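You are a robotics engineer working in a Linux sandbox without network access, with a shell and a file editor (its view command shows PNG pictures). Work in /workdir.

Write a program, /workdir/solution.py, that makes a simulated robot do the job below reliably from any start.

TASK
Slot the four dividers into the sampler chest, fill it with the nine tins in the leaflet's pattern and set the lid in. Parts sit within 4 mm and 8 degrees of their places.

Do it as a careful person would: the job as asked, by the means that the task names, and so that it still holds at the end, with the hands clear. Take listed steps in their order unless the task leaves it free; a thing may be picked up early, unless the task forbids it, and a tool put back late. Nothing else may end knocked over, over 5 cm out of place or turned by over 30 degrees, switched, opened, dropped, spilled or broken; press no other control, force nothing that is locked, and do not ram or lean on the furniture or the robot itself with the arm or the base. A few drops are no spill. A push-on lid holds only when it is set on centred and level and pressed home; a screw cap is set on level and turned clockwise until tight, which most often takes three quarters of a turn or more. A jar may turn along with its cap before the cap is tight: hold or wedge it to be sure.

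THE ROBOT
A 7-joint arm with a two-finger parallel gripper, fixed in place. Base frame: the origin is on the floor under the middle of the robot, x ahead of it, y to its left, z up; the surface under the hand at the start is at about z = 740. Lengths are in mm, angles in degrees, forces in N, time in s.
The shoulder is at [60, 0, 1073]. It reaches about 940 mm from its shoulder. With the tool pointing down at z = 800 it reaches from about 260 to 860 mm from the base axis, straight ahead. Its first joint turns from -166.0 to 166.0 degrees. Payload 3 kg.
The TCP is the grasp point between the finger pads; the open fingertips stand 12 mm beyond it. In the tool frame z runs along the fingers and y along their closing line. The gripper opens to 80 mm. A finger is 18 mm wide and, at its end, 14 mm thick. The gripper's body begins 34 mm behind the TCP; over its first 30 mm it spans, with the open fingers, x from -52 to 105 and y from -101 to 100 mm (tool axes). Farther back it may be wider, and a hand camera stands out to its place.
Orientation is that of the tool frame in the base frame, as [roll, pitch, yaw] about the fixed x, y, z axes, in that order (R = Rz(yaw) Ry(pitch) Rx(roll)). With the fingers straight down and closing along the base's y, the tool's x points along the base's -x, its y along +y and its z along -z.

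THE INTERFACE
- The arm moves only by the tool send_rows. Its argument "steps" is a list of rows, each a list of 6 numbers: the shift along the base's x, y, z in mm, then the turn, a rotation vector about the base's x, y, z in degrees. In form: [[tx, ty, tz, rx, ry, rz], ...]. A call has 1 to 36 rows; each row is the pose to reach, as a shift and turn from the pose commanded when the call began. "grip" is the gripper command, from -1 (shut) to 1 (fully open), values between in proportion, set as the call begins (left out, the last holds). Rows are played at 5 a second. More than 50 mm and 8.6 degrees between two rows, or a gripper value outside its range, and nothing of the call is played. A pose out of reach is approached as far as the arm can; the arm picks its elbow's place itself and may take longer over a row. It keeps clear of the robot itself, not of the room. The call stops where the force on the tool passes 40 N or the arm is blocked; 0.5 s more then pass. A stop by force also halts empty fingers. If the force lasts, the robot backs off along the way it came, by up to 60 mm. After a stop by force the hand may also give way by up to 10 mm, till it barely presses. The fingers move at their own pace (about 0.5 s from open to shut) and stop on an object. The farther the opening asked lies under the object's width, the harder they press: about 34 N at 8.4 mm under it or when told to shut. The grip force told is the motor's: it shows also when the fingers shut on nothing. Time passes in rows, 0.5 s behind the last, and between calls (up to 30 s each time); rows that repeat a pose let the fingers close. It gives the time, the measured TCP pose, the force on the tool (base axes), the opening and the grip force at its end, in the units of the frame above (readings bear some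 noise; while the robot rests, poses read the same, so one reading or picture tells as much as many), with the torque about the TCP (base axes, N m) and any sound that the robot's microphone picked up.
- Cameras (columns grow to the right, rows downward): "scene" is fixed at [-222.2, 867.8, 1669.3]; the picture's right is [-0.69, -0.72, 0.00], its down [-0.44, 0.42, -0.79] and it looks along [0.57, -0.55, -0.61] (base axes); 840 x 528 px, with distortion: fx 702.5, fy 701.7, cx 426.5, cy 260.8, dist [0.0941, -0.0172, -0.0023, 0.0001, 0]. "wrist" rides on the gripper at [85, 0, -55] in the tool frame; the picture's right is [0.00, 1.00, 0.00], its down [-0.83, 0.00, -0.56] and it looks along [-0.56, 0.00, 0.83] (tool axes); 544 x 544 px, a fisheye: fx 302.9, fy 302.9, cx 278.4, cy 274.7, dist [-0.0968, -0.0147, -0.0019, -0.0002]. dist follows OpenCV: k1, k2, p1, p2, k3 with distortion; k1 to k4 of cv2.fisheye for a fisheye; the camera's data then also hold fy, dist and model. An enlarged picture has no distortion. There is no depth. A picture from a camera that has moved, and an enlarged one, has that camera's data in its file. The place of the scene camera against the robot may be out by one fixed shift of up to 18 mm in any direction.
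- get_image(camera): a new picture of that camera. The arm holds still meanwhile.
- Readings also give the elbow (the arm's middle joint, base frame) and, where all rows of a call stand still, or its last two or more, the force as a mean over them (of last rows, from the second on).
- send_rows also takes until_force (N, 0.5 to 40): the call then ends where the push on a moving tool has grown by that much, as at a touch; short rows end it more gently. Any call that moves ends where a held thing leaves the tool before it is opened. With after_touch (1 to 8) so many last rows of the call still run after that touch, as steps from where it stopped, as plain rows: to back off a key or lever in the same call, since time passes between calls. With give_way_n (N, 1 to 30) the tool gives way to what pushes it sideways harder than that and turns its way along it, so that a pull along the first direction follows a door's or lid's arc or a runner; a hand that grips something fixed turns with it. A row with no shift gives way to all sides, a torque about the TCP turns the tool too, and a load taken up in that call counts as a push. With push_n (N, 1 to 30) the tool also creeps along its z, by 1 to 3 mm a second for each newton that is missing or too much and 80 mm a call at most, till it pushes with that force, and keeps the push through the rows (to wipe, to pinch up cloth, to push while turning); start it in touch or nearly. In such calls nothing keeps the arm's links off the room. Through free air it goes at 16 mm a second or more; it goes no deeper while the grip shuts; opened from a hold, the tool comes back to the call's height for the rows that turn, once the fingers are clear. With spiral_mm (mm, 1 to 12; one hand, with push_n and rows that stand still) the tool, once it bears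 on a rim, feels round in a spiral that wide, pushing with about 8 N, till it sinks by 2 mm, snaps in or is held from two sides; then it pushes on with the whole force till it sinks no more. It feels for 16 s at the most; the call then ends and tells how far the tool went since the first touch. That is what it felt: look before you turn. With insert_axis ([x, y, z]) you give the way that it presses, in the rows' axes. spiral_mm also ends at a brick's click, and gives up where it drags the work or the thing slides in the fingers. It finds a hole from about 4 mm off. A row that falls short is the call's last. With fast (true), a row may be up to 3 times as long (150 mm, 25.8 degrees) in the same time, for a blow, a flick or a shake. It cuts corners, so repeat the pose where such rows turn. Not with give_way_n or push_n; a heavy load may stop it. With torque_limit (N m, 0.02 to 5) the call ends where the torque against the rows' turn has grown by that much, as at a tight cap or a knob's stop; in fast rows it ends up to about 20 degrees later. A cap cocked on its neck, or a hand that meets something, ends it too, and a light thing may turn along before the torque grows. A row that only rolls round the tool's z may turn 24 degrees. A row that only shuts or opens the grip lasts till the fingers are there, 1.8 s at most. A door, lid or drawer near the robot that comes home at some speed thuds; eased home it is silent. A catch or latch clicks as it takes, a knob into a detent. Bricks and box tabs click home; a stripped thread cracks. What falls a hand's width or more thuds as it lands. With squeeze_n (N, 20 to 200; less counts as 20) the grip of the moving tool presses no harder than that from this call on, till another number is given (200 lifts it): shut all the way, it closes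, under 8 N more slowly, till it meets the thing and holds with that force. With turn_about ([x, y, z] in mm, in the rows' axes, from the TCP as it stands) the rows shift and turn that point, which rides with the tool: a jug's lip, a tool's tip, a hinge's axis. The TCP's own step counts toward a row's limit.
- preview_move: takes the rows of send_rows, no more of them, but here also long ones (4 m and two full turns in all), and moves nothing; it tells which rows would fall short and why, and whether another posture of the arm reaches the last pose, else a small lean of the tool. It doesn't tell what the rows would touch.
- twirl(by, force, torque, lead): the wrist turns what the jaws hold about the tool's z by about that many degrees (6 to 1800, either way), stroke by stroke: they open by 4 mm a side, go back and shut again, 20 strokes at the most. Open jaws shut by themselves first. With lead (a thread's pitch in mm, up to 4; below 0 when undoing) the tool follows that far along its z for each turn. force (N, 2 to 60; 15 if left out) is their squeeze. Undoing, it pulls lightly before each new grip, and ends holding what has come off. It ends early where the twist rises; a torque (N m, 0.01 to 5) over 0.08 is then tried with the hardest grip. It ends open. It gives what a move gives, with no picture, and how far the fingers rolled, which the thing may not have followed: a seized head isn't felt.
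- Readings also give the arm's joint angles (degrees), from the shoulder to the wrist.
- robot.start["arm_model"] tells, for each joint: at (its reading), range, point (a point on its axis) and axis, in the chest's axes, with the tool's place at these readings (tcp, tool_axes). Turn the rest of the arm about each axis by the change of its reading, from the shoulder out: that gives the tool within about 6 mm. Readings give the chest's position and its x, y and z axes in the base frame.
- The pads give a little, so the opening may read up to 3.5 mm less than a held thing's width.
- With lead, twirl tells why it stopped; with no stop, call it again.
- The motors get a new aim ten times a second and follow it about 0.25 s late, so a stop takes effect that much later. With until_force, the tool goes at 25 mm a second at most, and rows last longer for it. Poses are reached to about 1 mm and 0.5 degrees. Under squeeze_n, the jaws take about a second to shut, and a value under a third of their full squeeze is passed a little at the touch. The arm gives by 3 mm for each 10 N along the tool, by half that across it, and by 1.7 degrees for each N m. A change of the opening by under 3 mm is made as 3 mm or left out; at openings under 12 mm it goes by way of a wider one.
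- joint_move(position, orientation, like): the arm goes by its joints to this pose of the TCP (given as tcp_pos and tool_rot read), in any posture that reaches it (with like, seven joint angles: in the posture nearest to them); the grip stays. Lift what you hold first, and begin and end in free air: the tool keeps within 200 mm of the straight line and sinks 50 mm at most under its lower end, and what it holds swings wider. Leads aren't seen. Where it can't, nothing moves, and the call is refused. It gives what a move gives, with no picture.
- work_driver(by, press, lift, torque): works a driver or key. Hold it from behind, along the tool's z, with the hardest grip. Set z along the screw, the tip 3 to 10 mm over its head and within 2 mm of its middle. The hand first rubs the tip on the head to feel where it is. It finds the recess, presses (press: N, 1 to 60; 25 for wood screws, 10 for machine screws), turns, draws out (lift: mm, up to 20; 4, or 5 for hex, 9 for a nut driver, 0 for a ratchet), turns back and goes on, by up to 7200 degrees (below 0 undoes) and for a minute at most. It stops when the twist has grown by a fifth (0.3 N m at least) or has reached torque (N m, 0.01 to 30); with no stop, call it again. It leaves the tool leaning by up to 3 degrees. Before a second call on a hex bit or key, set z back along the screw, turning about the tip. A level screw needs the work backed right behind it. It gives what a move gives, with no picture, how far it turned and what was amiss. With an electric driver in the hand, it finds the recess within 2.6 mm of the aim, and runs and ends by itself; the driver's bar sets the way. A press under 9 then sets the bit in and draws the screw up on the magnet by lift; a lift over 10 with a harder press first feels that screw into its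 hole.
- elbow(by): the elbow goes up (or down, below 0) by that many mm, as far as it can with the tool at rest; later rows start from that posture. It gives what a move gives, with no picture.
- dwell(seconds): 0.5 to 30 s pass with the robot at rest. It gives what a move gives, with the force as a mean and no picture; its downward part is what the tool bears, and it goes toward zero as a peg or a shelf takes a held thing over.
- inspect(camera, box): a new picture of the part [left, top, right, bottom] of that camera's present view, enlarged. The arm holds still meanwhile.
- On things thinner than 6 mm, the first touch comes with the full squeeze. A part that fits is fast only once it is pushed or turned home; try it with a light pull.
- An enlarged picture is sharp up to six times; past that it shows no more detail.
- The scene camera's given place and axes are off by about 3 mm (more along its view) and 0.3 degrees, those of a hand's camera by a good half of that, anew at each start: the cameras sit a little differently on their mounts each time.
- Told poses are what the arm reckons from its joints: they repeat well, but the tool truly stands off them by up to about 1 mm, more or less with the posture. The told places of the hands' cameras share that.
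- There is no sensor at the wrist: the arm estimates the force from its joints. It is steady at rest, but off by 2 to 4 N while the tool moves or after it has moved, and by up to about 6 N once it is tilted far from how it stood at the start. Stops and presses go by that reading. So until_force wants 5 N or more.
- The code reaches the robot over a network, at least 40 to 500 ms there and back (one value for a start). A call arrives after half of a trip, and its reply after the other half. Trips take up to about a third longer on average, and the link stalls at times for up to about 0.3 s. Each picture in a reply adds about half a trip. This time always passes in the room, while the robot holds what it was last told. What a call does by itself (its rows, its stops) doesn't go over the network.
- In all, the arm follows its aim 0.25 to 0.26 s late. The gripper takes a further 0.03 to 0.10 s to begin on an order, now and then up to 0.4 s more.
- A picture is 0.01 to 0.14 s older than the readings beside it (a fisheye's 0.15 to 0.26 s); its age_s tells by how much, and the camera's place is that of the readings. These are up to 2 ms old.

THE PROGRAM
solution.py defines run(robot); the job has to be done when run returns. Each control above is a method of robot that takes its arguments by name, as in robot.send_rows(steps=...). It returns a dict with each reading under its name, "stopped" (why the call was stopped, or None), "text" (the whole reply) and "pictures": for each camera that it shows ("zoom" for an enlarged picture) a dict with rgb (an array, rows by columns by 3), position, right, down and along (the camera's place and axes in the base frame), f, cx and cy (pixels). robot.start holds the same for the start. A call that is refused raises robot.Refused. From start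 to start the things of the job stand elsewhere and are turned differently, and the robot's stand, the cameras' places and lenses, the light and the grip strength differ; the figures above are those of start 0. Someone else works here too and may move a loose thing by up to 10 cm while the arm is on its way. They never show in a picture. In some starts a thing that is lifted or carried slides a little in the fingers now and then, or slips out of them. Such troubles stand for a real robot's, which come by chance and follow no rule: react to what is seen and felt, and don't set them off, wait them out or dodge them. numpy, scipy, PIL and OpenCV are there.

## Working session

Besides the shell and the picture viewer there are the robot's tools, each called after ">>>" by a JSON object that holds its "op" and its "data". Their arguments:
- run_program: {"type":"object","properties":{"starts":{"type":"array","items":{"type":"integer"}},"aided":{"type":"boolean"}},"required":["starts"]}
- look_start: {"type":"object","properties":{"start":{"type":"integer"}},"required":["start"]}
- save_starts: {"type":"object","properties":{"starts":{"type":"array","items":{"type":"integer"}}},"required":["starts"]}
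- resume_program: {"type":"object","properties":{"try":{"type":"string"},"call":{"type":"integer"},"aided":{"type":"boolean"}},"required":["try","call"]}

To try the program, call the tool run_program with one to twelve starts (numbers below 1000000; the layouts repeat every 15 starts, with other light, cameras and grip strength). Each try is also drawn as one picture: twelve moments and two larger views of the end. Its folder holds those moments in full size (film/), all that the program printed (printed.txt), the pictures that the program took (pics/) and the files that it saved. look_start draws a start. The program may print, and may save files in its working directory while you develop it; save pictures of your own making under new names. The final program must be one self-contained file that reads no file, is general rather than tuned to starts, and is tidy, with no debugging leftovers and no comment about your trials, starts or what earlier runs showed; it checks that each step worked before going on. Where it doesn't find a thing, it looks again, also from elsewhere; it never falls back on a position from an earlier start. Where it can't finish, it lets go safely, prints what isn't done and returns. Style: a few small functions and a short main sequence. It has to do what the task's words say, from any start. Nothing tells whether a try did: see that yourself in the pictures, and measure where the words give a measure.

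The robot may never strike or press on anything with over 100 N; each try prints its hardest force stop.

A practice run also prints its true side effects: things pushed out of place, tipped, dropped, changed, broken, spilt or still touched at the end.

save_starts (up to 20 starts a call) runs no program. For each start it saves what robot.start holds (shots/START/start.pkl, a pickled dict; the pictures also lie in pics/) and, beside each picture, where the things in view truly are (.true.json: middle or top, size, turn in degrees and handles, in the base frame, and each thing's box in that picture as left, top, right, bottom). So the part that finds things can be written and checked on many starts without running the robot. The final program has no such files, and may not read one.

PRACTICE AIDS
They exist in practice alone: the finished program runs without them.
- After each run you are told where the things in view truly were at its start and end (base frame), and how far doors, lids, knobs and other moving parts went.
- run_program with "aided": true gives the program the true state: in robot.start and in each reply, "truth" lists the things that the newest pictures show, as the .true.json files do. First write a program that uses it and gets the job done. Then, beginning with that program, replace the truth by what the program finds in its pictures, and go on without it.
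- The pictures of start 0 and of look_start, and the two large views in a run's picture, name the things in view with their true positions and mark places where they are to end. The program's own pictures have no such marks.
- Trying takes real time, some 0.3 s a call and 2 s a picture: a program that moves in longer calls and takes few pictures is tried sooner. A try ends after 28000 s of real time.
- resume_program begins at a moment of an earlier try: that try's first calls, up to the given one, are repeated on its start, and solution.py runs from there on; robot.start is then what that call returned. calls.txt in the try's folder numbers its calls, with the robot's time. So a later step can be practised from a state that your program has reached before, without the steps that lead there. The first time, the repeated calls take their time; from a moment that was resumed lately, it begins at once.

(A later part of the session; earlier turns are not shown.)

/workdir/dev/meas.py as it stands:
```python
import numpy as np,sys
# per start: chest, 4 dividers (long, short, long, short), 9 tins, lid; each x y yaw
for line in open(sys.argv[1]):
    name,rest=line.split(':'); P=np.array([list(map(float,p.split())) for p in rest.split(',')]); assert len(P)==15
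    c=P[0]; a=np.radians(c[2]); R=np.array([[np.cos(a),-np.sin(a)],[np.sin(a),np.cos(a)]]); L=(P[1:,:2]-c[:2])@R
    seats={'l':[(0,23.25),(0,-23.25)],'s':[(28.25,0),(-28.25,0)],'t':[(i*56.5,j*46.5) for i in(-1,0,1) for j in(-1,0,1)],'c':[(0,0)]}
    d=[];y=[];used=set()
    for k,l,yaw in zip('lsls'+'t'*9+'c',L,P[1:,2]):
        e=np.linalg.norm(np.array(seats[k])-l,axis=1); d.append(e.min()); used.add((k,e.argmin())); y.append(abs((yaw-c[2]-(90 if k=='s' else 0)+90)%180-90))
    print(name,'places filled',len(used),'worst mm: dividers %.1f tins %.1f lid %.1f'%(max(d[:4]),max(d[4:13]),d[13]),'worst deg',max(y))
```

>>> {"op": "run_program", "data": {"starts": [4013,4014,4015,4016,4017,4018,4019,4020,4021,4022]}}

```text
start 4013: the program ran to its end; ended at 497 s after 265 calls; force stops 0; side effects: none; picture: runs/037_start4013/film.png
truly, at the start (base frame, mm): sampler chest middle [475.0, 570.0, 776.0], turned 177.0 degrees; long divider middle [151.0, 689.0, 774.0], turned -35.0 degrees; short divider middle [105.0, 623.0, 774.0], turned -35.0 degrees; long divider middle [174.0, 721.0, 774.0], turned -35.0 degrees; short divider middle [128.0, 656.0, 774.0], turned -35.0 degrees; sampler tin middle [281.0, 498.0, 769.0], turned 173.0 degrees; sampler tin middle [625.0, 413.0, 769.0], turned 137.0 degrees; sampler tin middle [531.0, 336.0, 769.0], turned 113.0 degrees; sampler tin middle [608.0, 284.0, 769.0], turned 129.0 degrees; sampler tin middle [676.0, 340.0, 769.0], turned 13.0 degrees; sampler tin middle [721.0, 418.0, 769.0], turned -85.0 degrees; sampler tin middle [602.0, 162.0, 769.0], turned 9.0 degrees; sampler tin middle [831.0, 310.0, 769.0], turned 168.0 degrees; sampler tin middle [431.0, 324.0, 769.0], turned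 164.0 degrees; chest lid middle [307.0, 833.0, 755.0], turned 72.0 degrees
truly, at the end (base frame, mm): sampler chest middle [475.0, 571.0, 776.0], turned 177.0 degrees; long divider middle [474.0, 548.0, 771.0], turned 177.0 degrees; short divider middle [504.0, 570.0, 771.0], turned -93.0 degrees; long divider middle [477.0, 594.0, 771.0], turned 177.0 degrees; short divider middle [448.0, 572.0, 771.0], turned -93.0 degrees; sampler tin middle [424.0, 622.0, 774.0], turned 177.0 degrees; sampler tin middle [420.0, 574.0, 774.0], turned -3.0 degrees; sampler tin middle [417.0, 527.0, 774.0], turned 177.0 degrees; sampler tin middle [480.0, 617.0, 774.0], turned 177.0 degrees; sampler tin middle [529.0, 521.0, 774.0], turned -3.0 degrees; sampler tin middle [533.0, 568.0, 774.0], turned 175.0 degrees; sampler tin middle [535.0, 614.0, 774.0], turned -3.0 degrees; sampler tin middle [473.0, 524.0, 774.0], turned -3.0 degrees; sampler tin middle [476.0, 570.0, 774.0], turned 176.0 degrees; chest lid middle [476.0, 571.0, 820.0], turned 177.0 degrees; leaflet middle [691.0, 745.0, 873.0], turned -47.0 degrees
The chest is assembled.

start 4014: the program ran to its end; ended at 853 s after 418 calls; force stops 0; side effects: none; picture: runs/037_start4014/film.png
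truly, at the start (base frame, mm): sampler chest middle [322.0, 634.0, 776.0], turned 143.0 degrees; long divider middle [86.0, 568.0, 774.0], turned -47.0 degrees; short divider middle [28.0, 513.0, 774.0], turned -47.0 degrees; long divider middle [115.0, 596.0, 774.0], turned -47.0 degrees; short divider middle [57.0, 541.0, 774.0], turned -47.0 degrees; sampler tin middle [220.0, 513.0, 769.0], turned 30.0 degrees; sampler tin middle [444.0, 370.0, 769.0], turned -133.0 degrees; sampler tin middle [409.0, 482.0, 769.0], turned -103.0 degrees; sampler tin middle [598.0, 367.0, 769.0], turned 26.0 degrees; sampler tin middle [712.0, 283.0, 769.0], turned -129.0 degrees; sampler tin middle [526.0, 553.0, 769.0], turned -17.0 degrees; sampler tin middle [350.0, 378.0, 769.0], turned -57.0 degrees; sampler tin middle [599.0, 218.0, 769.0], turned 96.0 degrees; sampler tin middle [458.0, 199.0, 769.0], turned -112.0 degrees; chest lid middle [147.0, 839.0, 755.0], turned 37.0 degrees; divider stand middle [71.0, 554.0, 751.0], turned -47.0 degrees
truly, at the end (base frame, mm): sampler chest middle [321.0, 635.0, 776.0], turned 143.0 degrees; long divider middle [307.0, 617.0, 771.0], turned -37.0 degrees; short divider middle [343.0, 618.0, 771.0], turned -127.0 degrees; long divider middle [335.0, 654.0, 771.0], turned -37.0 degrees; short divider middle [298.0, 653.0, 771.0], turned -127.0 degrees; sampler tin middle [337.0, 565.0, 774.0], turned -37.0 degrees; sampler tin middle [366.0, 602.0, 774.0], turned -37.0 degrees; sampler tin middle [249.0, 632.0, 774.0], turned -38.0 degrees; sampler tin middle [275.0, 670.0, 774.0], turned 143.0 degrees; sampler tin middle [322.0, 635.0, 774.0], turned -37.0 degrees; sampler tin middle [293.0, 598.0, 774.0], turned -38.0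 degrees; sampler tin middle [393.0, 639.0, 774.0], turned -37.0 degrees; sampler tin middle [349.0, 672.0, 774.0], turned 142.0 degrees; sampler tin middle [305.0, 707.0, 774.0], turned -37.0 degrees; chest lid middle [321.0, 636.0, 820.0], turned 143.0 degrees; leaflet middle [584.0, 698.0, 873.0], turned -46.0 degrees
long divider: it left the fingers
short divider: it left the fingers
red tin: it left the fingers
yellow tin: it left the fingers
red tin: it left the fingers
The chest is assembled.

start 4015: the program ran to its end; ended at 681 s after 323 calls; force stops 0; side effects: none; picture: runs/037_start4015/film.png
truly, at the start (base frame, mm): sampler chest middle [459.0, 534.0, 776.0], turned -132.0 degrees; long divider middle [168.0, 657.0, 774.0], turned -15.0 degrees; short divider middle [148.0, 580.0, 774.0], turned -15.0 degrees; long divider middle [178.0, 696.0, 774.0], turned -15.0 degrees; short divider middle [158.0, 618.0, 774.0], turned -15.0 degrees; sampler tin middle [599.0, 620.0, 769.0], turned -154.0 degrees; sampler tin middle [716.0, 367.0, 769.0], turned -87.0 degrees; sampler tin middle [781.0, 264.0, 769.0], turned 2.0 degrees; sampler tin middle [498.0, 277.0, 769.0], turned 87.0 degrees; sampler tin middle [357.0, 373.0, 769.0], turned 117.0 degrees; sampler tin middle [577.0, 214.0, 769.0], turned 134.0 degrees; sampler tin middle [611.0, 486.0, 769.0], turned 113.0 degrees; sampler tin middle [676.0, 138.0, 769.0], turned 152.0 degrees; sampler tin middle [428.0, 343.0, 769.0], turned -136.0 degrees; chest lid middle [360.0, 759.0, 755.0], turned -165.0 degrees; divider stand middle [163.0, 638.0, 751.0], turned -15.0 degrees
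truly, at the end (base frame, mm): sampler chest middle [460.0, 535.0, 776.0], turned -132.0 degrees; long divider middle [477.0, 519.0, 771.0], turned -132.0 degrees; short divider middle [479.0, 556.0, 771.0], turned -42.0 degrees; long divider middle [442.0, 550.0, 771.0], turned -132.0 degrees; short divider middle [441.0, 514.0, 771.0], turned -42.0 degrees; sampler tin middle [534.0, 546.0, 774.0], turned 48.0 degrees; sampler tin middle [425.0, 565.0, 774.0], turned 50.0 degrees; sampler tin middle [463.0, 608.0, 774.0], turned 49.0 degrees; sampler tin middle [498.0, 577.0, 774.0], turned 48.0 degrees; sampler tin middle [388.0, 524.0, 774.0], turned -131.0 degrees; sampler tin middle [495.0, 504.0, 774.0], turned -132.0 degrees; sampler tin middle [457.0, 463.0, 774.0], turned 48.0 degrees; sampler tin middle [424.0, 493.0, 774.0], turned -132.0 degrees; sampler tin middle [460.0, 535.0, 774.0], turned -132.0 degrees; chest lid middle [460.0, 535.0, 820.0], turned 48.0 degrees; leaflet middle [692.0, 763.0, 873.0], turned -45.0 degrees
yellow tin: it left the fingers
The chest is assembled.

start 4016: the program ran to its end; ended at 474 s after 265 calls; force stops 0; side effects: none; picture: runs/037_start4016/film.png
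truly, at the start (base frame, mm): sampler chest middle [372.0, 593.0, 776.0], turned -145.0 degrees; long divider middle [131.0, 713.0, 774.0], turned -44.0 degrees; short divider middle [76.0, 655.0, 774.0], turned -44.0 degrees; long divider middle [158.0, 742.0, 774.0], turned -44.0 degrees; short divider middle [103.0, 684.0, 774.0], turned -44.0 degrees; sampler tin middle [560.0, 611.0, 769.0], turned -45.0 degrees; sampler tin middle [335.0, 395.0, 769.0], turned -105.0 degrees; sampler tin middle [408.0, 312.0, 769.0], turned -5.0 degrees; sampler tin middle [692.0, 279.0, 769.0], turned 49.0 degrees; sampler tin middle [805.0, 274.0, 769.0], turned -143.0 degrees; sampler tin middle [460.0, 382.0, 769.0], turned 17.0 degrees; sampler tin middle [682.0, 422.0, 769.0], turned -29.0 degrees; sampler tin middle [511.0, 268.0, 769.0], turned 152.0 degrees; sampler tin middle [512.0, 510.0, 769.0], turned 180.0 degrees; chest lid middle [278.0, 794.0, 755.0], turned -51.0 degrees
truly, at the end (base frame, mm): sampler chest middle [374.0, 594.0, 776.0], turned -145.0 degrees; long divider middle [387.0, 575.0, 771.0], turned -145.0 degrees; short divider middle [397.0, 610.0, 771.0], turned -55.0 degrees; long divider middle [360.0, 613.0, 771.0], turned -145.0 degrees; short divider middle [350.0, 578.0, 771.0], turned -55.0 degrees; sampler tin middle [447.0, 589.0, 774.0], turned 35.0 degrees; sampler tin middle [327.0, 561.0, 774.0], turned -145.0 degrees; sampler tin middle [354.0, 523.0, 774.0], turned 35.0 degrees; sampler tin middle [349.0, 633.0, 774.0], turned -146.0 degrees; sampler tin middle [375.0, 594.0, 774.0], turned -145.0 degrees; sampler tin middle [421.0, 627.0, 774.0], turned 35.0 degrees; sampler tin middle [394.0, 665.0, 774.0], turned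 35.0 degrees; sampler tin middle [401.0, 556.0, 774.0], turned -145.0 degrees; sampler tin middle [302.0, 599.0, 774.0], turned -145.0 degrees; chest lid middle [374.0, 594.0, 820.0], turned -145.0 degrees; leaflet middle [530.0, 839.0, 873.0], turned -44.0 degrees
The chest is assembled.

start 4017: the program ran to its end; ended at 501 s after 265 calls; force stops 0; side effects: none; picture: runs/037_start4017/film.png
truly, at the start (base frame, mm): sampler chest middle [496.0, 516.0, 776.0], turned 122.0 degrees; long divider middle [208.0, 547.0, 774.0], turned -29.0 degrees; short divider middle [169.0, 477.0, 774.0], turned -29.0 degrees; long divider middle [227.0, 582.0, 774.0], turned -29.0 degrees; short divider middle [188.0, 512.0, 774.0], turned -29.0 degrees; sampler tin middle [675.0, 172.0, 769.0], turned 24.0 degrees; sampler tin middle [569.0, 252.0, 769.0], turned 30.0 degrees; sampler tin middle [754.0, 246.0, 769.0], turned 59.0 degrees; sampler tin middle [453.0, 291.0, 769.0], turned 3.0 degrees; sampler tin middle [578.0, 135.0, 769.0], turned -176.0 degrees; sampler tin middle [556.0, 354.0, 769.0], turned 62.0 degrees; sampler tin middle [772.0, 91.0, 769.0], turned -154.0 degrees; sampler tin middle [736.0, 358.0, 769.0], turned -81.0 degrees; sampler tin middle [315.0, 432.0, 769.0], turned -70.0 degrees; chest lid middle [331.0, 736.0, 755.0], turned -109.0 degrees; divider stand middle [198.0, 529.0, 751.0], turned -29.0 degrees
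truly, at the end (base frame, mm): sampler chest middle [497.0, 518.0, 776.0], turned 122.0 degrees; long divider middle [478.0, 506.0, 771.0], turned -58.0 degrees; short divider middle [512.0, 494.0, 771.0], turned -148.0 degrees; long divider middle [517.0, 530.0, 771.0], turned -58.0 degrees; short divider middle [482.0, 542.0, 771.0], turned -148.0 degrees; sampler tin middle [489.0, 445.0, 774.0], turned 122.0 degrees; sampler tin middle [469.0, 566.0, 774.0], turned 122.0 degrees; sampler tin middle [428.0, 541.0, 774.0], turned 122.0 degrees; sampler tin middle [528.0, 470.0, 774.0], turned -58.0 degrees; sampler tin middle [498.0, 517.0, 774.0], turned -58.0 degrees; sampler tin middle [458.0, 493.0, 774.0], turned 122.0 degrees; sampler tin middle [568.0, 496.0, 774.0], turned 123.0 degrees; sampler tin middle [537.0, 542.0, 774.0], turned -56.0 degrees; sampler tin middle [507.0, 592.0, 774.0], turned -59.0 degrees; chest lid middle [498.0, 518.0, 820.0], turned 122.0 degrees; leaflet middle [716.0, 677.0, 873.0], turned -45.0 degrees
The chest is assembled.

start 4018: the program ran to its end; ended at 596 s after 290 calls; force stops 0; side effects: none; picture: runs/037_start4018/film.png
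truly, at the start (base frame, mm): sampler chest middle [220.0, 410.0, 776.0], turned -118.0 degrees; long divider middle [2.0, 655.0, 774.0], turned -45.0 degrees; short divider middle [-54.0, 599.0, 774.0], turned -45.0 degrees; long divider middle [30.0, 684.0, 774.0], turned -45.0 degrees; short divider middle [-26.0, 627.0, 774.0], turned -45.0 degrees; sampler tin middle [663.0, 294.0, 769.0], turned -33.0 degrees; sampler tin middle [24.0, 497.0, 769.0], turned 47.0 degrees; sampler tin middle [292.0, 573.0, 769.0], turned -108.0 degrees; sampler tin middle [460.0, 136.0, 769.0], turned 89.0 degrees; sampler tin middle [550.0, 431.0, 769.0], turned 140.0 degrees; sampler tin middle [369.0, 266.0, 769.0], turned -129.0 degrees; sampler tin middle [591.0, 215.0, 769.0], turned 178.0 degrees; sampler tin middle [432.0, 338.0, 769.0], turned 176.0 degrees; sampler tin middle [438.0, 476.0, 769.0], turned -64.0 degrees; chest lid middle [78.0, 807.0, 755.0], turned 133.0 degrees; divider stand middle [-12.0, 641.0, 751.0], turned -45.0 degrees
truly, at the end (base frame, mm): sampler chest middle [220.0, 411.0, 776.0], turned -118.0 degrees; long divider middle [240.0, 400.0, 771.0], turned -118.0 degrees; short divider middle [233.0, 436.0, 771.0], turned -28.0 degrees; long divider middle [199.0, 422.0, 771.0], turned -118.0 degrees; short divider middle [206.0, 387.0, 771.0], turned -28.0 degrees; sampler tin middle [220.0, 412.0, 774.0], turned 62.0 degrees; sampler tin middle [178.0, 433.0, 774.0], turned 61.0 degrees; sampler tin middle [235.0, 340.0, 774.0], turned -118.0 degrees; sampler tin middle [193.0, 361.0, 774.0], turned 62.0 degrees; sampler tin middle [154.0, 384.0, 774.0], turned 62.0 degrees; sampler tin middle [262.0, 390.0, 774.0], turned -118.0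 degrees; sampler tin middle [205.0, 484.0, 774.0], turned -118.0 degrees; sampler tin middle [246.0, 462.0, 774.0], turned -117.0 degrees; sampler tin middle [287.0, 440.0, 774.0], turned -118.0 degrees; chest lid middle [219.0, 411.0, 820.0], turned -118.0 degrees; divider stand middle [-11.0, 643.0, 751.0], turned -44.0 degrees
long divider: it left the fingers
The chest is assembled.

start 4019: the program ran to its end; ended at 536 s after 265 calls; force stops 0; side effects: none; picture: runs/037_start4019/film.png
truly, at the start (base frame, mm): sampler chest middle [446.0, 602.0, 776.0], turned 129.0 degrees; long divider middle [106.0, 685.0, 774.0], turned -31.0 degrees; short divider middle [65.0, 616.0, 774.0], turned -31.0 degrees; long divider middle [127.0, 719.0, 774.0], turned -31.0 degrees; short divider middle [85.0, 650.0, 774.0], turned -31.0 degrees; sampler tin middle [413.0, 434.0, 769.0], turned 162.0 degrees; sampler tin middle [454.0, 247.0, 769.0], turned 31.0 degrees; sampler tin middle [673.0, 332.0, 769.0], turned 28.0 degrees; sampler tin middle [601.0, 101.0, 769.0], turned -21.0 degrees; sampler tin middle [615.0, 513.0, 769.0], turned 166.0 degrees; sampler tin middle [767.0, 257.0, 769.0], turned 20.0 degrees; sampler tin middle [289.0, 548.0, 769.0], turned -67.0 degrees; sampler tin middle [558.0, 261.0, 769.0], turned -113.0 degrees; sampler tin middle [513.0, 145.0, 769.0], turned -82.0 degrees; chest lid middle [273.0, 782.0, 755.0], turned 129.0 degrees
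truly, at the end (base frame, mm): sampler chest middle [447.0, 604.0, 776.0], turned 129.0 degrees; long divider middle [429.0, 589.0, 771.0], turned -51.0 degrees; short divider middle [465.0, 582.0, 771.0], turned -141.0 degrees; long divider middle [465.0, 618.0, 771.0], turned -51.0 degrees; short divider middle [429.0, 626.0, 771.0], turned -141.0 degrees; sampler tin middle [447.0, 604.0, 774.0], turned 129.0 degrees; sampler tin middle [410.0, 649.0, 774.0], turned 129.0 degrees; sampler tin middle [520.0, 589.0, 774.0], turned 130.0 degrees; sampler tin middle [484.0, 632.0, 774.0], turned -51.0 degrees; sampler tin middle [447.0, 531.0, 774.0], turned 129.0 degrees; sampler tin middle [412.0, 575.0, 774.0], turned -50.0 degrees; sampler tin middle [376.0, 618.0, 774.0], turned -51.0 degrees; sampler tin middle [484.0, 559.0, 774.0], turned -51.0 degrees; sampler tin middle [449.0, 677.0, 774.0], turned -51.0 degrees; chest lid middle [447.0, 603.0, 820.0], turned -51.0 degrees; leaflet middle [592.0, 800.0, 873.0], turned -45.0 degrees
The chest is assembled.

start 4020: the program ran to its end; ended at 496 s after 289 calls; force stops 0; side effects: none; picture: runs/037_start4020/film.png
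truly, at the start (base frame, mm): sampler chest middle [590.0, 199.0, 776.0], turned -82.0 degrees; long divider middle [537.0, 431.0, 774.0], turned -92.0 degrees; short divider middle [457.0, 433.0, 774.0], turned -92.0 degrees; long divider middle [577.0, 429.0, 774.0], turned -92.0 degrees; short divider middle [497.0, 432.0, 774.0], turned -92.0 degrees; sampler tin middle [768.0, 95.0, 769.0], turned -6.0 degrees; sampler tin middle [451.0, -35.0, 769.0], turned 129.0 degrees; sampler tin middle [576.0, -282.0, 769.0], turned -25.0 degrees; sampler tin middle [581.0, -112.0, 769.0], turned -23.0 degrees; sampler tin middle [657.0, -43.0, 769.0], turned -166.0 degrees; sampler tin middle [552.0, -198.0, 769.0], turned -74.0 degrees; sampler tin middle [688.0, -268.0, 769.0], turned -114.0 degrees; sampler tin middle [565.0, 37.0, 769.0], turned -142.0 degrees; sampler tin middle [749.0, -122.0, 769.0], turned -150.0 degrees; chest lid middle [725.0, 471.0, 755.0], turned -47.0 degrees; divider stand middle [517.0, 431.0, 751.0], turned -92.0 degrees
truly, at the end (base frame, mm): sampler chest middle [592.0, 200.0, 776.0], turned -82.0 degrees; long divider middle [570.0, 196.0, 771.0], turned -82.0 degrees; short divider middle [597.0, 172.0, 771.0], turned -172.0 degrees; long divider middle [616.0, 203.0, 771.0], turned -82.0 degrees; short divider middle [589.0, 228.0, 771.0], turned -172.0 degrees; sampler tin middle [555.0, 138.0, 774.0], turned -82.0 degrees; sampler tin middle [600.0, 143.0, 774.0], turned 98.0 degrees; sampler tin middle [539.0, 249.0, 774.0], turned 99.0 degrees; sampler tin middle [638.0, 207.0, 774.0], turned -80.0 degrees; sampler tin middle [593.0, 200.0, 774.0], turned -82.0 degrees; sampler tin middle [585.0, 255.0, 774.0],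 turned 98.0 degrees; sampler tin middle [647.0, 151.0, 774.0], turned -82.0 degrees; sampler tin middle [547.0, 193.0, 774.0], turned -82.0 degrees; sampler tin middle [629.0, 261.0, 774.0], turned -82.0 degrees; chest lid middle [593.0, 200.0, 820.0], turned 98.0 degrees; divider stand middle [518.0, 431.0, 751.0], turned -92.0 degrees
yellow tin: it left the fingers
The chest is assembled.

start 4021: the program ran to its end; ended at 534 s after 265 calls; force stops 0; side effects: none; picture: runs/037_start4021/film.png
truly, at the start (base frame, mm): sampler chest middle [535.0, 615.0, 776.0], turned -149.0 degrees; long divider middle [204.0, 700.0, 774.0], turned -35.0 degrees; short divider middle [158.0, 634.0, 774.0], turned -35.0 degrees; long divider middle [227.0, 733.0, 774.0], turned -35.0 degrees; short divider middle [181.0, 667.0, 774.0], turned -35.0 degrees; sampler tin middle [708.0, 370.0, 769.0], turned -23.0 degrees; sampler tin middle [628.0, 315.0, 769.0], turned -134.0 degrees; sampler tin middle [605.0, 435.0, 769.0], turned 95.0 degrees; sampler tin middle [661.0, 479.0, 769.0], turned 131.0 degrees; sampler tin middle [484.0, 299.0, 769.0], turned 20.0 degrees; sampler tin middle [757.0, 497.0, 769.0], turned -52.0 degrees; sampler tin middle [411.0, 403.0, 769.0], turned -139.0 degrees; sampler tin middle [566.0, 230.0, 769.0], turned 174.0 degrees; sampler tin middle [363.0, 530.0, 769.0], turned 20.0 degrees; chest lid middle [380.0, 803.0, 755.0], turned 179.0 degrees
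truly, at the end (base frame, mm): sampler chest middle [534.0, 616.0, 776.0], turned -148.0 degrees; long divider middle [546.0, 597.0, 771.0], turned -148.0 degrees; short divider middle [558.0, 631.0, 771.0], turned -59.0 degrees; long divider middle [522.0, 637.0, 771.0], turned -148.0 degrees; short divider middle [510.0, 602.0, 771.0], turned -58.0 degrees; sampler tin middle [608.0, 607.0, 774.0], turned 31.0 degrees; sampler tin middle [511.0, 656.0, 774.0], turned 31.0 degrees; sampler tin middle [510.0, 548.0, 774.0], turned 32.0 degrees; sampler tin middle [583.0, 647.0, 774.0], turned 31.0 degrees; sampler tin middle [534.0, 617.0, 774.0], turned 31.0 degrees; sampler tin middle [559.0, 576.0, 774.0], turned 31.0 degrees; sampler tin middle [557.0, 686.0, 774.0], turned 31.0 degrees; sampler tin middle [486.0, 587.0, 774.0], turned -148.0 degrees; sampler tin middle [463.0, 627.0, 774.0], turned 32.0 degrees; chest lid middle [535.0, 616.0, 820.0], turned -148.0 degrees; leaflet middle [702.0, 816.0, 873.0], turned -45.0 degrees
The chest is assembled.

start 4022: the program ran to its end; ended at 508 s after 288 calls; force stops 0; side effects: none; picture: runs/037_start4022/film.png
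truly, at the start (base frame, mm): sampler chest middle [408.0, 613.0, 776.0], turned -171.0 degrees; long divider middle [81.0, 659.0, 774.0], turned -43.0 degrees; short divider middle [26.0, 600.0, 774.0], turned -43.0 degrees; long divider middle [108.0, 688.0, 774.0], turned -43.0 degrees; short divider middle [54.0, 630.0, 774.0], turned -43.0 degrees; sampler tin middle [453.0, 274.0, 769.0], turned 6.0 degrees; sampler tin middle [266.0, 474.0, 769.0], turned -119.0 degrees; sampler tin middle [455.0, 413.0, 769.0], turned 172.0 degrees; sampler tin middle [672.0, 218.0, 769.0], turned 176.0 degrees; sampler tin middle [360.0, 256.0, 769.0], turned -116.0 degrees; sampler tin middle [550.0, 164.0, 769.0], turned -176.0 degrees; sampler tin middle [582.0, 317.0, 769.0], turned -61.0 degrees; sampler tin middle [566.0, 467.0, 769.0], turned -40.0 degrees; sampler tin middle [316.0, 356.0, 769.0], turned -139.0 degrees; chest lid middle [261.0, 826.0, 755.0], turned 132.0 degrees; divider stand middle [67.0, 644.0, 751.0], turned -43.0 degrees
truly, at the end (base frame, mm): sampler chest middle [412.0, 615.0, 776.0], turned -171.0 degrees; long divider middle [415.0, 592.0, 771.0], turned -171.0 degrees; short divider middle [440.0, 619.0, 771.0], turned -81.0 degrees; long divider middle [408.0, 638.0, 771.0], turned -171.0 degrees; short divider middle [384.0, 611.0, 771.0], turned -81.0 degrees; sampler tin middle [351.0, 652.0, 774.0], turned 8.0 degrees; sampler tin middle [467.0, 625.0, 774.0], turned -172.0 degrees; sampler tin middle [364.0, 562.0, 774.0], turned -171.0 degrees; sampler tin middle [355.0, 607.0, 774.0], turned -171.0 degrees; sampler tin middle [476.0, 578.0, 774.0], turned -171.0 degrees; sampler tin middle [406.0, 661.0, 774.0], turned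 -171.0 degrees; sampler tin middle [461.0, 670.0, 774.0], turned 9.0 degrees; sampler tin middle [420.0, 570.0, 774.0], turned -171.0 degrees; sampler tin middle [412.0, 615.0, 774.0], turned -172.0 degrees; chest lid middle [412.0, 615.0, 820.0], turned 9.0 degrees; leaflet middle [583.0, 801.0, 873.0], turned -46.0 degrees
red tin: it left the fingers
The chest is assembled.
```

```bash
cd /workdir/dev; cat > /tmp/e37.txt <<'E'
4013: 475 571 177, 474 548 177, 504 570 -93, 477 594 177, 448 572 -93, 424 622 177, 420 574 -3, 417 527 177, 480 617 177, 529 521 -3, 533 568 175, 535 614 -3, 473 524 -3, 476 570 176, 476 571 177
4014: 321 635 143, 307 617 -37, 343 618 -127, 335 654 -37, 298 653 -127, 337 565 -37, 366 602 -37, 249 632 -38, 275 670 143, 322 635 -37, 293 598 -38, 393 639 -37, 349 672 142, 305 707 -37, 321 636 143
4015: 460 535 -132, 477 519 -132, 479 556 -42, 442 550 -132, 441 514 -42, 534 546 48, 425 565 50, 463 608 49, 498 577 48, 388 524 -131, 495 504 -132, 457 463 48, 424 493 -132, 460 535 -132, 460 535 48
4016: 374 594 -145, 387 575 -145, 397 610 -55, 360 613 -145, 350 578 -55, 447 589 35, 327 561 -145, 354 523 35, 349 633 -146, 375 594 -145, 421 627 35, 394 665 35, 401 556 -145, 302 599 -145, 374 594 -145
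4017: 497 518 122, 478 506 -58, 512 494 -148, 517 530 -58, 482 542 -148, 489 445 122, 469 566 122, 428 541 122, 528 470 -58, 498 517 -58, 458 493 122, 568 496 123, 537 542 -56, 507 592 -59, 498 518 122
4018: 220 411 -118, 240 400 -118, 233 436 -28, 199 422 -118, 206 387 -28, 220 412 62, 178 433 61, 235 340 -118, 193 361 62, 154 384 62, 262 390 -118, 205 484 -118, 246 462 -117, 287 440 -118, 219 411 -118
4019: 447 604 129, 429 589 -51, 465 582 -141, 465 618 -51, 429 626 -141, 447 604 129, 410 649 129, 520 589 130, 484 632 -51, 447 531 129, 412 575 -50, 376 618 -51, 484 559 -51, 449 677 -51, 447 603 -51
4020: 592 200 -82, 570 196 -82, 597 172 -172, 616 203 -82, 589 228 -172, 555 138 -82, 600 143 98, 539 249 99, 638 207 -80, 593 200 -82, 585 255 98, 647 151 -82, 547 193 -82, 629 261 -82, 593 200 98
4021: 534 616 -148, 546 597 -148, 558 631 -59, 522 637 -148, 510 602 -58, 608 607 31, 511 656 31, 510 548 32, 583 647 31, 534 617 31, 559 576 31, 557 686 31, 486 587 -148, 463 627 32, 535 616 -148
4022: 412 615 -171, 415 592 -171, 440 619 -81, 408 638 -171, 384 611 -81, 351 652 8, 467 625 -172, 364 562 -171, 355 607 -171, 476 578 -171, 406 661 -171, 461 670 9, 420 570 -171, 412 615 -172, 412 615 9
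E
python3 meas.py /tmp/e37.txt; python3 pat2.py '037_*' /tmp/e37.txt; cat pat2.py | head -30; cmp ../solution.py keep_final3.py && echo same
```

```text
4013 places filled 14 worst mm: dividers 1.3 tins 3.4 lid 1.0 worst deg 2.0
4014 places filled 14 worst mm: dividers 1.1 tins 1.6 lid 1.0 worst deg 1.0
4015 places filled 14 worst mm: dividers 0.9 tins 1.8 lid 0.0 worst deg 2.0
4016 places filled 14 worst mm: dividers 0.9 tins 1.9 lid 0.0 worst deg 1.0
4017 places filled 14 worst mm: dividers 0.8 tins 2.1 lid 1.0 worst deg 2.0
4018 places filled 14 worst mm: dividers 1.2 tins 1.9 lid 1.0 worst deg 1.0
4019 places filled 14 worst mm: dividers 0.6 tins 1.8 lid 1.0 worst deg 1.0
4020 places filled 14 worst mm: dividers 1.3 tins 1.9 lid 1.0 worst deg 2.0
4021 places filled 14 worst mm: dividers 1.3 tins 2.2 lid 1.0 worst deg 1.0
4022 places filled 14 worst mm: dividers 0.6 tins 2.1 lid 0.0 worst deg 1.0
"""pat2.py glob ends.txt: each cell from the latest picture that shows it freely"""
exec(open('pat.py').read().split('ims=[]')[0])
ends={l.split(':')[0]:list(map(float,l.split(':')[1].split(',')[0].split())) for l in open(sys.argv[2])}
ims=[]
for d in sorted(glob.glob('../runs/'+sys.argv[1])):
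    n=d.split('start')[-1]; x,y,yaw=ends[n]; chest=pose(x,y,TABLE,yaw); chest=chest if chest[:2,1]@[x-60,y]>0 else chest@pose(yaw=180)
    vs=[mk(f) for f in sorted(glob.glob(d+'/pics/*_wrist.png'))[-14:]][::-1]; tiles=[]
    for k,v in enumerate(vs):
        H=v.seat@np.linalg.inv(CAMERA); over=np.linalg.norm(H[:2,3]-chest[:2,3])<110
        v.hide(apply(H,spread((-16,-30,-20),(16,30,5),50) if k==0 else spread((-28,-40,-55),(28,40,5),50) if over else spread((-10,-56,-12),(10,56,5),50))); v.hide(apply(H,spread((-11,-55,5),(11,55,34),50)))
    for c,r in CELLS:
        P=chest@pose(c*56.5,r*46.5,63); pts=apply(P,lattice((-15,0,15),(-12,0,12),[0]))
        v=max(vs,key=lambda v:v.sees(pts).sum()>=8); t=v.sample(raster(P,28,23,.66),v.lens['rgb'])[::-1]
        tiles.append(cv2.resize(np.clip(t*(225/np.percentile(t,97)),0,255).astype(np.uint8),(84,70)))
    im=np.pad(np.vstack([np.hstack(tiles[k:k+3]) for k in (0,3,6)]),((16,4),(4,4),(0,0))); cv2.putText(im,n,(3,13),0,.5,(255,255,255)); ims.append(im)
while len(ims)%4: ims.append(0*ims[0])
cv2.imwrite('/tmp/pat.png',np.vstack([np.hstack(ims[k:k+4]) for k in range(0,len(ims),4)])[...,::-1])
same
```

View /tmp/pat.png

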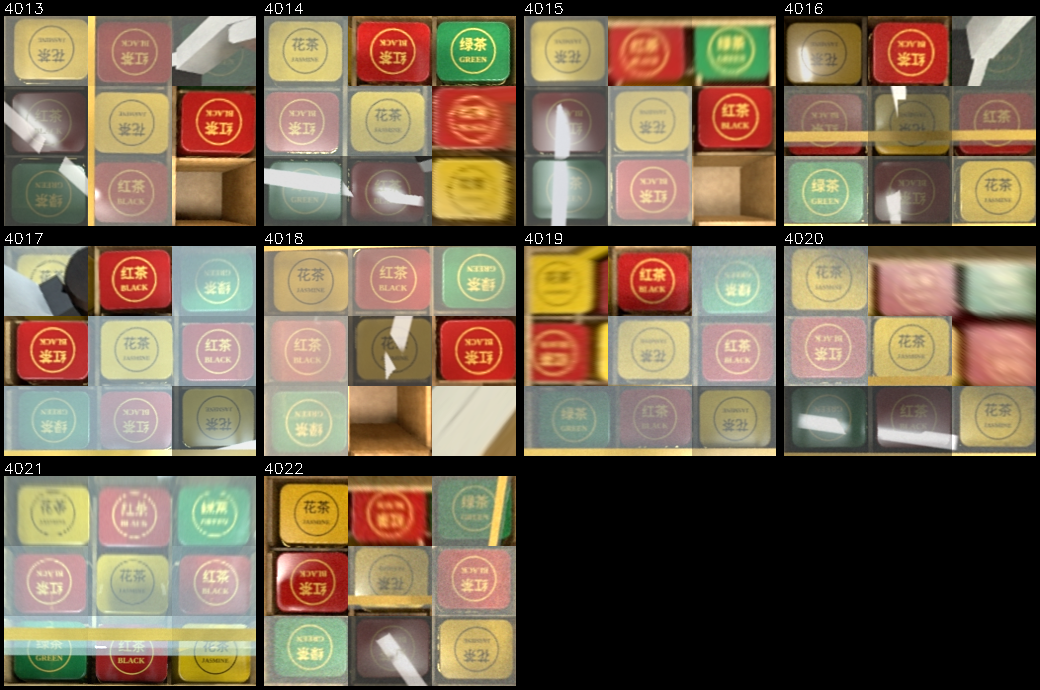

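View /workdir/runs/037_start4018/film.png

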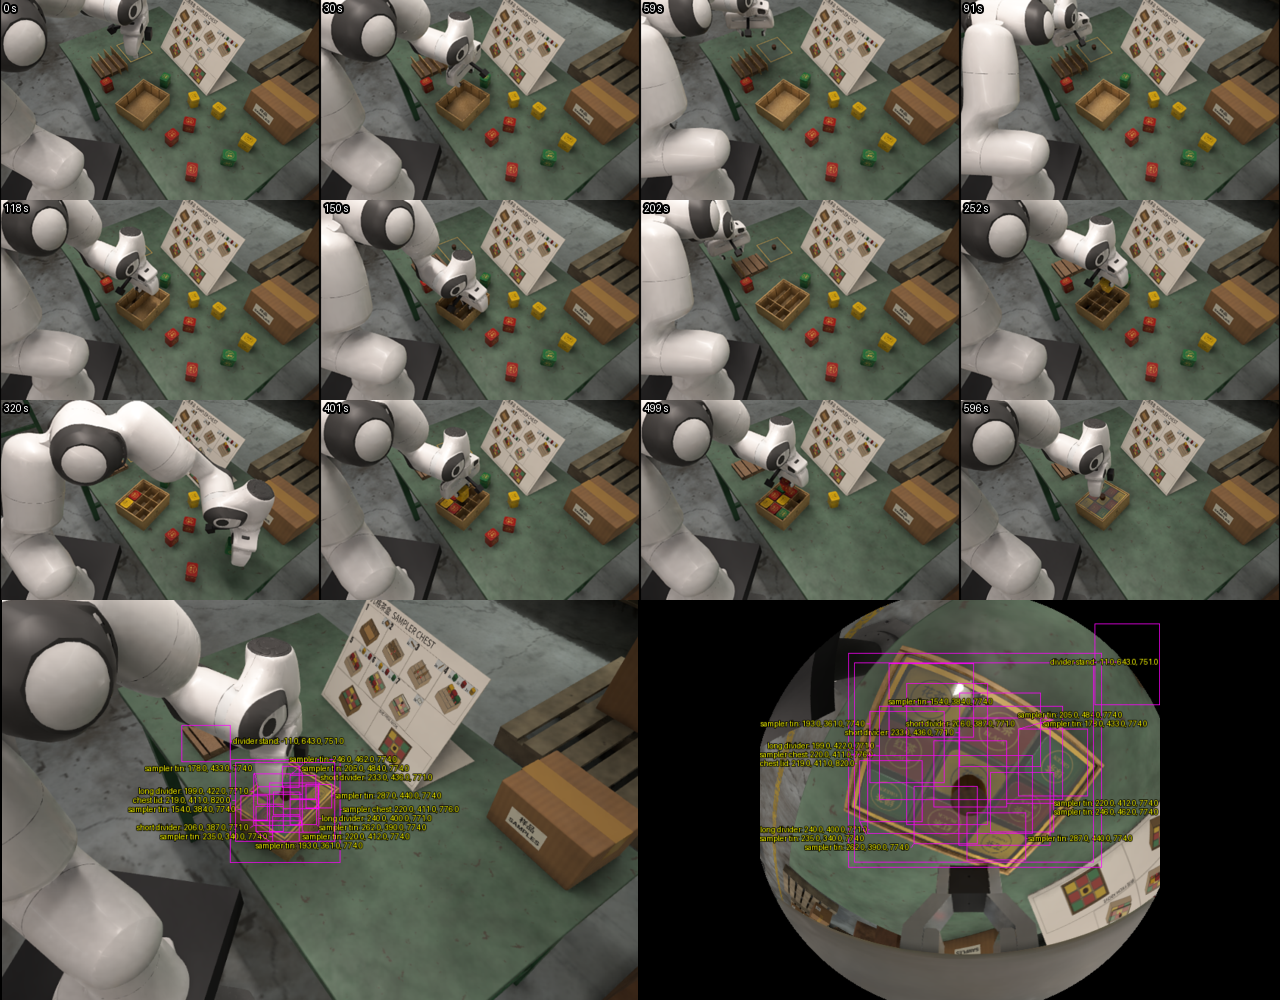

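>>> {"op": "run_program", "data": {"starts": [4023,4024,4025,4026,4027]}}

```text
start 4023: the program ran to its end; ended at 474 s after 265 calls; force stops 0; side effects: none; picture: runs/038_start4023/film.png
truly, at the start (base frame, mm): sampler chest middle [417.0, 471.0, 776.0], turned -45.0 degrees; long divider middle [146.0, 612.0, 774.0], turned -16.0 degrees; short divider middle [124.0, 535.0, 774.0], turned -16.0 degrees; long divider middle [157.0, 650.0, 774.0], turned -16.0 degrees; short divider middle [135.0, 573.0, 774.0], turned -16.0 degrees; sampler tin middle [792.0, 350.0, 769.0], turned 69.0 degrees; sampler tin middle [644.0, 466.0, 769.0], turned 137.0 degrees; sampler tin middle [537.0, 280.0, 769.0], turned -41.0 degrees; sampler tin middle [687.0, 275.0, 769.0], turned 81.0 degrees; sampler tin middle [485.0, 329.0, 769.0], turned 34.0 degrees; sampler tin middle [488.0, 144.0, 769.0], turned 95.0 degrees; sampler tin middle [550.0, 384.0, 769.0], turned -94.0 degrees; sampler tin middle [267.0, 453.0, 769.0], turned 130.0 degrees; sampler tin middle [523.0, 563.0, 769.0], turned -107.0 degrees; chest lid middle [293.0, 742.0, 755.0], turned 141.0 degrees; divider stand middle [141.0, 593.0, 751.0], turned -16.0 degrees
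truly, at the end (base frame, mm): sampler chest middle [418.0, 473.0, 776.0], turned -45.0 degrees; long divider middle [401.0, 456.0, 771.0], turned -45.0 degrees; short divider middle [438.0, 453.0, 771.0], turned -135.0 degrees; long divider middle [434.0, 489.0, 771.0], turned -45.0 degrees; short divider middle [398.0, 493.0, 771.0], turned -135.0 degrees; sampler tin middle [425.0, 400.0, 774.0], turned 135.0 degrees; sampler tin middle [458.0, 433.0, 774.0], turned 135.0 degrees; sampler tin middle [492.0, 466.0, 774.0], turned 135.0 degrees; sampler tin middle [451.0, 506.0, 774.0], turned 135.0 degrees; sampler tin middle [417.0, 472.0, 774.0], turned 136.0 degrees; sampler tin middle [378.0, 512.0, 774.0], turned 135.0 degrees; sampler tin middle [345.0, 479.0, 774.0], turned -45.0 degrees; sampler tin middle [385.0, 439.0, 774.0], turned 136.0 degrees; sampler tin middle [411.0, 544.0, 774.0], turned -46.0 degrees; chest lid middle [418.0, 473.0, 820.0], turned 135.0 degrees; divider stand middle [140.0, 591.0, 751.0], turned -16.0 degrees
The chest is assembled.

start 4024: the program ran to its end; ended at 525 s after 289 calls; force stops 0; side effects: none; picture: runs/038_start4024/film.png
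truly, at the start (base frame, mm): sampler chest middle [391.0, 502.0, 776.0], turned -40.0 degrees; long divider middle [96.0, 661.0, 774.0], turned -36.0 degrees; short divider middle [48.0, 596.0, 774.0], turned -36.0 degrees; long divider middle [119.0, 693.0, 774.0], turned -36.0 degrees; short divider middle [72.0, 628.0, 774.0], turned -36.0 degrees; sampler tin middle [587.0, 470.0, 769.0], turned 171.0 degrees; sampler tin middle [332.0, 363.0, 769.0], turned 117.0 degrees; sampler tin middle [744.0, 328.0, 769.0], turned 120.0 degrees; sampler tin middle [535.0, 404.0, 769.0], turned 166.0 degrees; sampler tin middle [657.0, 419.0, 769.0], turned -180.0 degrees; sampler tin middle [515.0, 210.0, 769.0], turned -16.0 degrees; sampler tin middle [230.0, 453.0, 769.0], turned 29.0 degrees; sampler tin middle [687.0, 163.0, 769.0], turned 19.0 degrees; sampler tin middle [482.0, 665.0, 769.0], turned -107.0 degrees; chest lid middle [272.0, 755.0, 755.0], turned 82.0 degrees
truly, at the end (base frame, mm): sampler chest middle [392.0, 502.0, 776.0], turned -39.0 degrees; long divider middle [377.0, 484.0, 771.0], turned -40.0 degrees; short divider middle [414.0, 484.0, 771.0], turned -129.0 degrees; long divider middle [407.0, 520.0, 771.0], turned -40.0 degrees; short divider middle [370.0, 520.0, 771.0], turned -129.0 degrees; sampler tin middle [393.0, 502.0, 774.0], turned 140.0 degrees; sampler tin middle [363.0, 466.0, 774.0], turned 141.0 degrees; sampler tin middle [464.0, 502.0, 774.0], turned 140.0 degrees; sampler tin middle [436.0, 467.0, 774.0], turned 141.0 degrees; sampler tin middle [377.0, 573.0, 774.0], turned 141.0 degrees; sampler tin middle [421.0, 537.0, 774.0], turned -39.0 degrees; sampler tin middle [319.0, 502.0, 774.0], turned 141.0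 degrees; sampler tin middle [349.0, 537.0, 774.0], turned 141.0 degrees; sampler tin middle [407.0, 430.0, 774.0], turned -39.0 degrees; chest lid middle [392.0, 502.0, 820.0], turned -39.0 degrees; leaflet middle [599.0, 781.0, 873.0], turned -44.0 degrees
yellow tin: the fingers shut to 0.0 mm
The chest is assembled.

start 4025: the program ran to its end; ended at 645 s after 361 calls; force stops 0; side effects: none; picture: runs/038_start4025/film.png
truly, at the start (base frame, mm): sampler chest middle [507.0, 407.0, 776.0], turned -154.0 degrees; long divider middle [175.0, 533.0, 774.0], turned -33.0 degrees; short divider middle [132.0, 466.0, 774.0], turned -33.0 degrees; long divider middle [197.0, 566.0, 774.0], turned -33.0 degrees; short divider middle [153.0, 499.0, 774.0], turned -33.0 degrees; sampler tin middle [628.0, 169.0, 769.0], turned 69.0 degrees; sampler tin middle [547.0, 207.0, 769.0], turned -55.0 degrees; sampler tin middle [779.0, 64.0, 769.0], turned 158.0 degrees; sampler tin middle [572.0, 30.0, 769.0], turned -145.0 degrees; sampler tin middle [793.0, 261.0, 769.0], turned -146.0 degrees; sampler tin middle [487.0, 80.0, 769.0], turned -47.0 degrees; sampler tin middle [326.0, 267.0, 769.0], turned -100.0 degrees; sampler tin middle [445.0, 234.0, 769.0], turned 3.0 degrees; sampler tin middle [655.0, 273.0, 769.0], turned 118.0 degrees; chest lid middle [401.0, 701.0, 755.0], turned 9.0 degrees; divider stand middle [164.0, 516.0, 751.0], turned -33.0 degrees
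truly, at the end (base frame, mm): sampler chest middle [506.0, 407.0, 776.0], turned -154.0 degrees; long divider middle [517.0, 387.0, 771.0], turned -153.0 degrees; short divider middle [531.0, 420.0, 771.0], turned -64.0 degrees; long divider middle [496.0, 428.0, 771.0], turned -154.0 degrees; short divider middle [481.0, 395.0, 771.0], turned -64.0 degrees; sampler tin middle [506.0, 407.0, 774.0], turned 27.0 degrees; sampler tin middle [456.0, 382.0, 774.0], turned -154.0 degrees; sampler tin middle [537.0, 474.0, 774.0], turned -153.0 degrees; sampler tin middle [487.0, 450.0, 774.0], turned 26.0 degrees; sampler tin middle [438.0, 423.0, 774.0], turned -154.0 degrees; sampler tin middle [557.0, 433.0, 774.0], turned 26.0 degrees; sampler tin middle [475.0, 341.0, 774.0], turned -154.0 degrees; sampler tin middle [528.0, 366.0, 774.0], turned 27.0 degrees; sampler tin middle [578.0, 391.0, 774.0], turned 26.0 degrees; chest lid middle [506.0, 407.0, 820.0], turned 27.0 degrees; leaflet middle [747.0, 573.0, 873.0], turned -46.0 degrees
green tin: the fingers shut to 0.0 mm
red tin: it left the fingers
red tin: it left the fingers
lid: it left the fingers
The chest is assembled.

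start 4026: the program ran to its end; ended at 477 s after 265 calls; force stops 0; side effects: none; picture: runs/038_start4026/film.png
truly, at the start (base frame, mm): sampler chest middle [601.0, -383.0, 776.0], turned 123.0 degrees; long divider middle [738.0, -133.0, 774.0], turned -106.0 degrees; short divider middle [661.0, -110.0, 774.0], turned -106.0 degrees; long divider middle [776.0, -144.0, 774.0], turned -106.0 degrees; short divider middle [699.0, -121.0, 774.0], turned -106.0 degrees; sampler tin middle [474.0, -243.0, 769.0], turned -163.0 degrees; sampler tin middle [577.0, -181.0, 769.0], turned -117.0 degrees; sampler tin middle [402.0, -317.0, 769.0], turned -36.0 degrees; sampler tin middle [219.0, -546.0, 769.0], turned 96.0 degrees; sampler tin middle [605.0, -680.0, 769.0], turned 156.0 degrees; sampler tin middle [321.0, -470.0, 769.0], turned 16.0 degrees; sampler tin middle [410.0, -426.0, 769.0], turned -135.0 degrees; sampler tin middle [299.0, -582.0, 769.0], turned -165.0 degrees; sampler tin middle [448.0, -643.0, 769.0], turned -42.0 degrees; chest lid middle [856.0, -280.0, 755.0], turned -44.0 degrees; divider stand middle [718.0, -127.0, 751.0], turned -106.0 degrees
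truly, at the end (base frame, mm): sampler chest middle [602.0, -382.0, 776.0], turned 122.0 degrees; long divider middle [583.0, -395.0, 771.0], turned 123.0 degrees; short divider middle [618.0, -406.0, 771.0], turned -148.0 degrees; long divider middle [622.0, -370.0, 771.0], turned 123.0 degrees; short divider middle [587.0, -359.0, 771.0], turned -148.0 degrees; sampler tin middle [603.0, -383.0, 774.0], turned -58.0 degrees; sampler tin middle [563.0, -408.0, 774.0], turned 122.0 degrees; sampler tin middle [671.0, -405.0, 774.0], turned -57.0 degrees; sampler tin middle [571.0, -335.0, 774.0], turned 122.0 degrees; sampler tin middle [594.0, -455.0, 774.0], turned 123.0 degrees; sampler tin middle [633.0, -430.0, 774.0], turned -57.0 degrees; sampler tin middle [532.0, -360.0, 774.0], turned 122.0 degrees; sampler tin middle [641.0, -359.0, 774.0], turned -58.0 degrees; sampler tin middle [611.0, -310.0, 774.0], turned -57.0 degrees; chest lid middle [602.0, -382.0, 820.0], turned 122.0 degrees; divider stand middle [717.0, -126.0, 751.0], turned -106.0 degrees
The chest is assembled.

start 4027: the program ran to its end; ended at 488 s after 265 calls; force stops 0; side effects: none; picture: runs/038_start4027/film.png
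truly, at the start (base frame, mm): sampler chest middle [408.0, 465.0, 776.0], turned -42.0 degrees; long divider middle [200.0, 609.0, 774.0], turned -18.0 degrees; short divider middle [175.0, 533.0, 774.0], turned -18.0 degrees; long divider middle [212.0, 647.0, 774.0], turned -18.0 degrees; short divider middle [187.0, 571.0, 774.0], turned -18.0 degrees; sampler tin middle [551.0, 157.0, 769.0], turned -79.0 degrees; sampler tin middle [432.0, 273.0, 769.0], turned 93.0 degrees; sampler tin middle [652.0, 358.0, 769.0], turned 79.0 degrees; sampler tin middle [285.0, 390.0, 769.0], turned -90.0 degrees; sampler tin middle [607.0, 74.0, 769.0], turned 31.0 degrees; sampler tin middle [575.0, 415.0, 769.0], turned -57.0 degrees; sampler tin middle [637.0, 479.0, 769.0], turned -86.0 degrees; sampler tin middle [668.0, 217.0, 769.0], turned -57.0 degrees; sampler tin middle [537.0, 594.0, 769.0], turned 11.0 degrees; chest lid middle [366.0, 725.0, 755.0], turned -46.0 degrees; divider stand middle [194.0, 590.0, 751.0], turned -18.0 degrees
truly, at the end (base frame, mm): sampler chest middle [408.0, 467.0, 776.0], turned -41.0 degrees; long divider middle [392.0, 450.0, 771.0], turned -41.0 degrees; short divider middle [429.0, 449.0, 771.0], turned -132.0 degrees; long divider middle [423.0, 485.0, 771.0], turned -41.0 degrees; short divider middle [387.0, 487.0, 771.0], turned -131.0 degrees; sampler tin middle [397.0, 540.0, 774.0], turned -41.0 degrees; sampler tin middle [366.0, 505.0, 774.0], turned 139.0 degrees; sampler tin middle [482.0, 465.0, 774.0], turned 139.0 degrees; sampler tin middle [377.0, 432.0, 774.0], turned -41.0 degrees; sampler tin middle [408.0, 468.0, 774.0], turned 139.0 degrees; sampler tin middle [450.0, 430.0, 774.0], turned -41.0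 degrees; sampler tin middle [335.0, 471.0, 774.0], turned 138.0 degrees; sampler tin middle [439.0, 501.0, 774.0], turned -41.0 degrees; sampler tin middle [420.0, 396.0, 774.0], turned 139.0 degrees; chest lid middle [408.0, 468.0, 820.0], turned 139.0 degrees; divider stand middle [194.0, 591.0, 751.0], turned -18.0 degrees
The chest is assembled.
```

```bash
cd /workdir/dev; cat > /tmp/e38.txt <<'E'
4023: 418 473 -45, 401 456 -45, 438 453 -135, 434 489 -45, 398 493 -135, 425 400 135, 458 433 135, 492 466 135, 451 506 135, 417 472 136, 378 512 135, 345 479 -45, 385 439 136, 411 544 -46, 418 473 135
4024: 392 502 -39, 377 484 -40, 414 484 -129, 407 520 -40, 370 520 -129, 393 502 140, 363 466 141, 464 502 140, 436 467 141, 377 573 141, 421 537 -39, 319 502 141, 349 537 141, 407 430 -39, 392 502 -39
4025: 506 407 -154, 517 387 -153, 531 420 -64, 496 428 -154, 481 395 -64, 506 407 27, 456 382 -154, 537 474 -153, 487 450 26, 438 423 -154, 557 433 26, 475 341 -154, 528 366 27, 578 391 26, 506 407 27
4026: 602 -382 122, 583 -395 123, 618 -406 -148, 622 -370 123, 587 -359 -148, 603 -383 -58, 563 -408 122, 671 -405 -57, 571 -335 122, 594 -455 123, 633 -430 -57, 532 -360 122, 641 -359 -58, 611 -310 -57, 602 -382 122
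4027: 408 467 -41, 392 450 -41, 429 449 -132, 423 485 -41, 387 487 -131, 397 540 -41, 366 505 139, 482 465 139, 377 432 -41, 408 468 139, 450 430 -41, 335 471 138, 439 501 -41, 420 396 139, 408 468 139
E
python3 meas.py /tmp/e38.txt; python3 pat2.py '038_*' /tmp/e38.txt; cmp ../solution.py keep_final3.py && echo same; cd ..; grep -c 'left the fingers' runs/03[78]_*/printed.txt | tr '\n' ' '; cat runs/03[78]_*/printed.txt | sed 's/.*: //' | sort | uniq -c
```

```text
4023 places filled 14 worst mm: dividers 0.8 tins 1.8 lid 0.0 worst deg 1.0
4024 places filled 14 worst mm: dividers 0.4 tins 1.3 lid 0.0 worst deg 1.0
4025 places filled 14 worst mm: dividers 1.2 tins 3.3 lid 0.0 worst deg 1.0
4026 places filled 14 worst mm: dividers 1.0 tins 1.7 lid 0.0 worst deg 1.0
4027 places filled 14 worst mm: dividers 1.5 tins 2.0 lid 1.0 worst deg 1.0
same
runs/037_start4013/printed.txt:0 runs/037_start4014/printed.txt:5 runs/037_start4015/printed.txt:1 runs/037_start4016/printed.txt:0 runs/037_start4017/printed.txt:0 runs/037_start4018/printed.txt:1 runs/037_start4019/printed.txt:0 runs/037_start4020/printed.txt:1 runs/037_start4021/printed.txt:0 runs/037_start4022/printed.txt:1 runs/038_start4023/printed.txt:0 runs/038_start4024/printed.txt:0 runs/038_start4025/printed.txt:3 runs/038_start4026/printed.txt:0 runs/038_start4027/printed.txt:0      15 The chest is assembled.
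     12 it left the fingers
      2 the fingers shut to 0.0 mm
```

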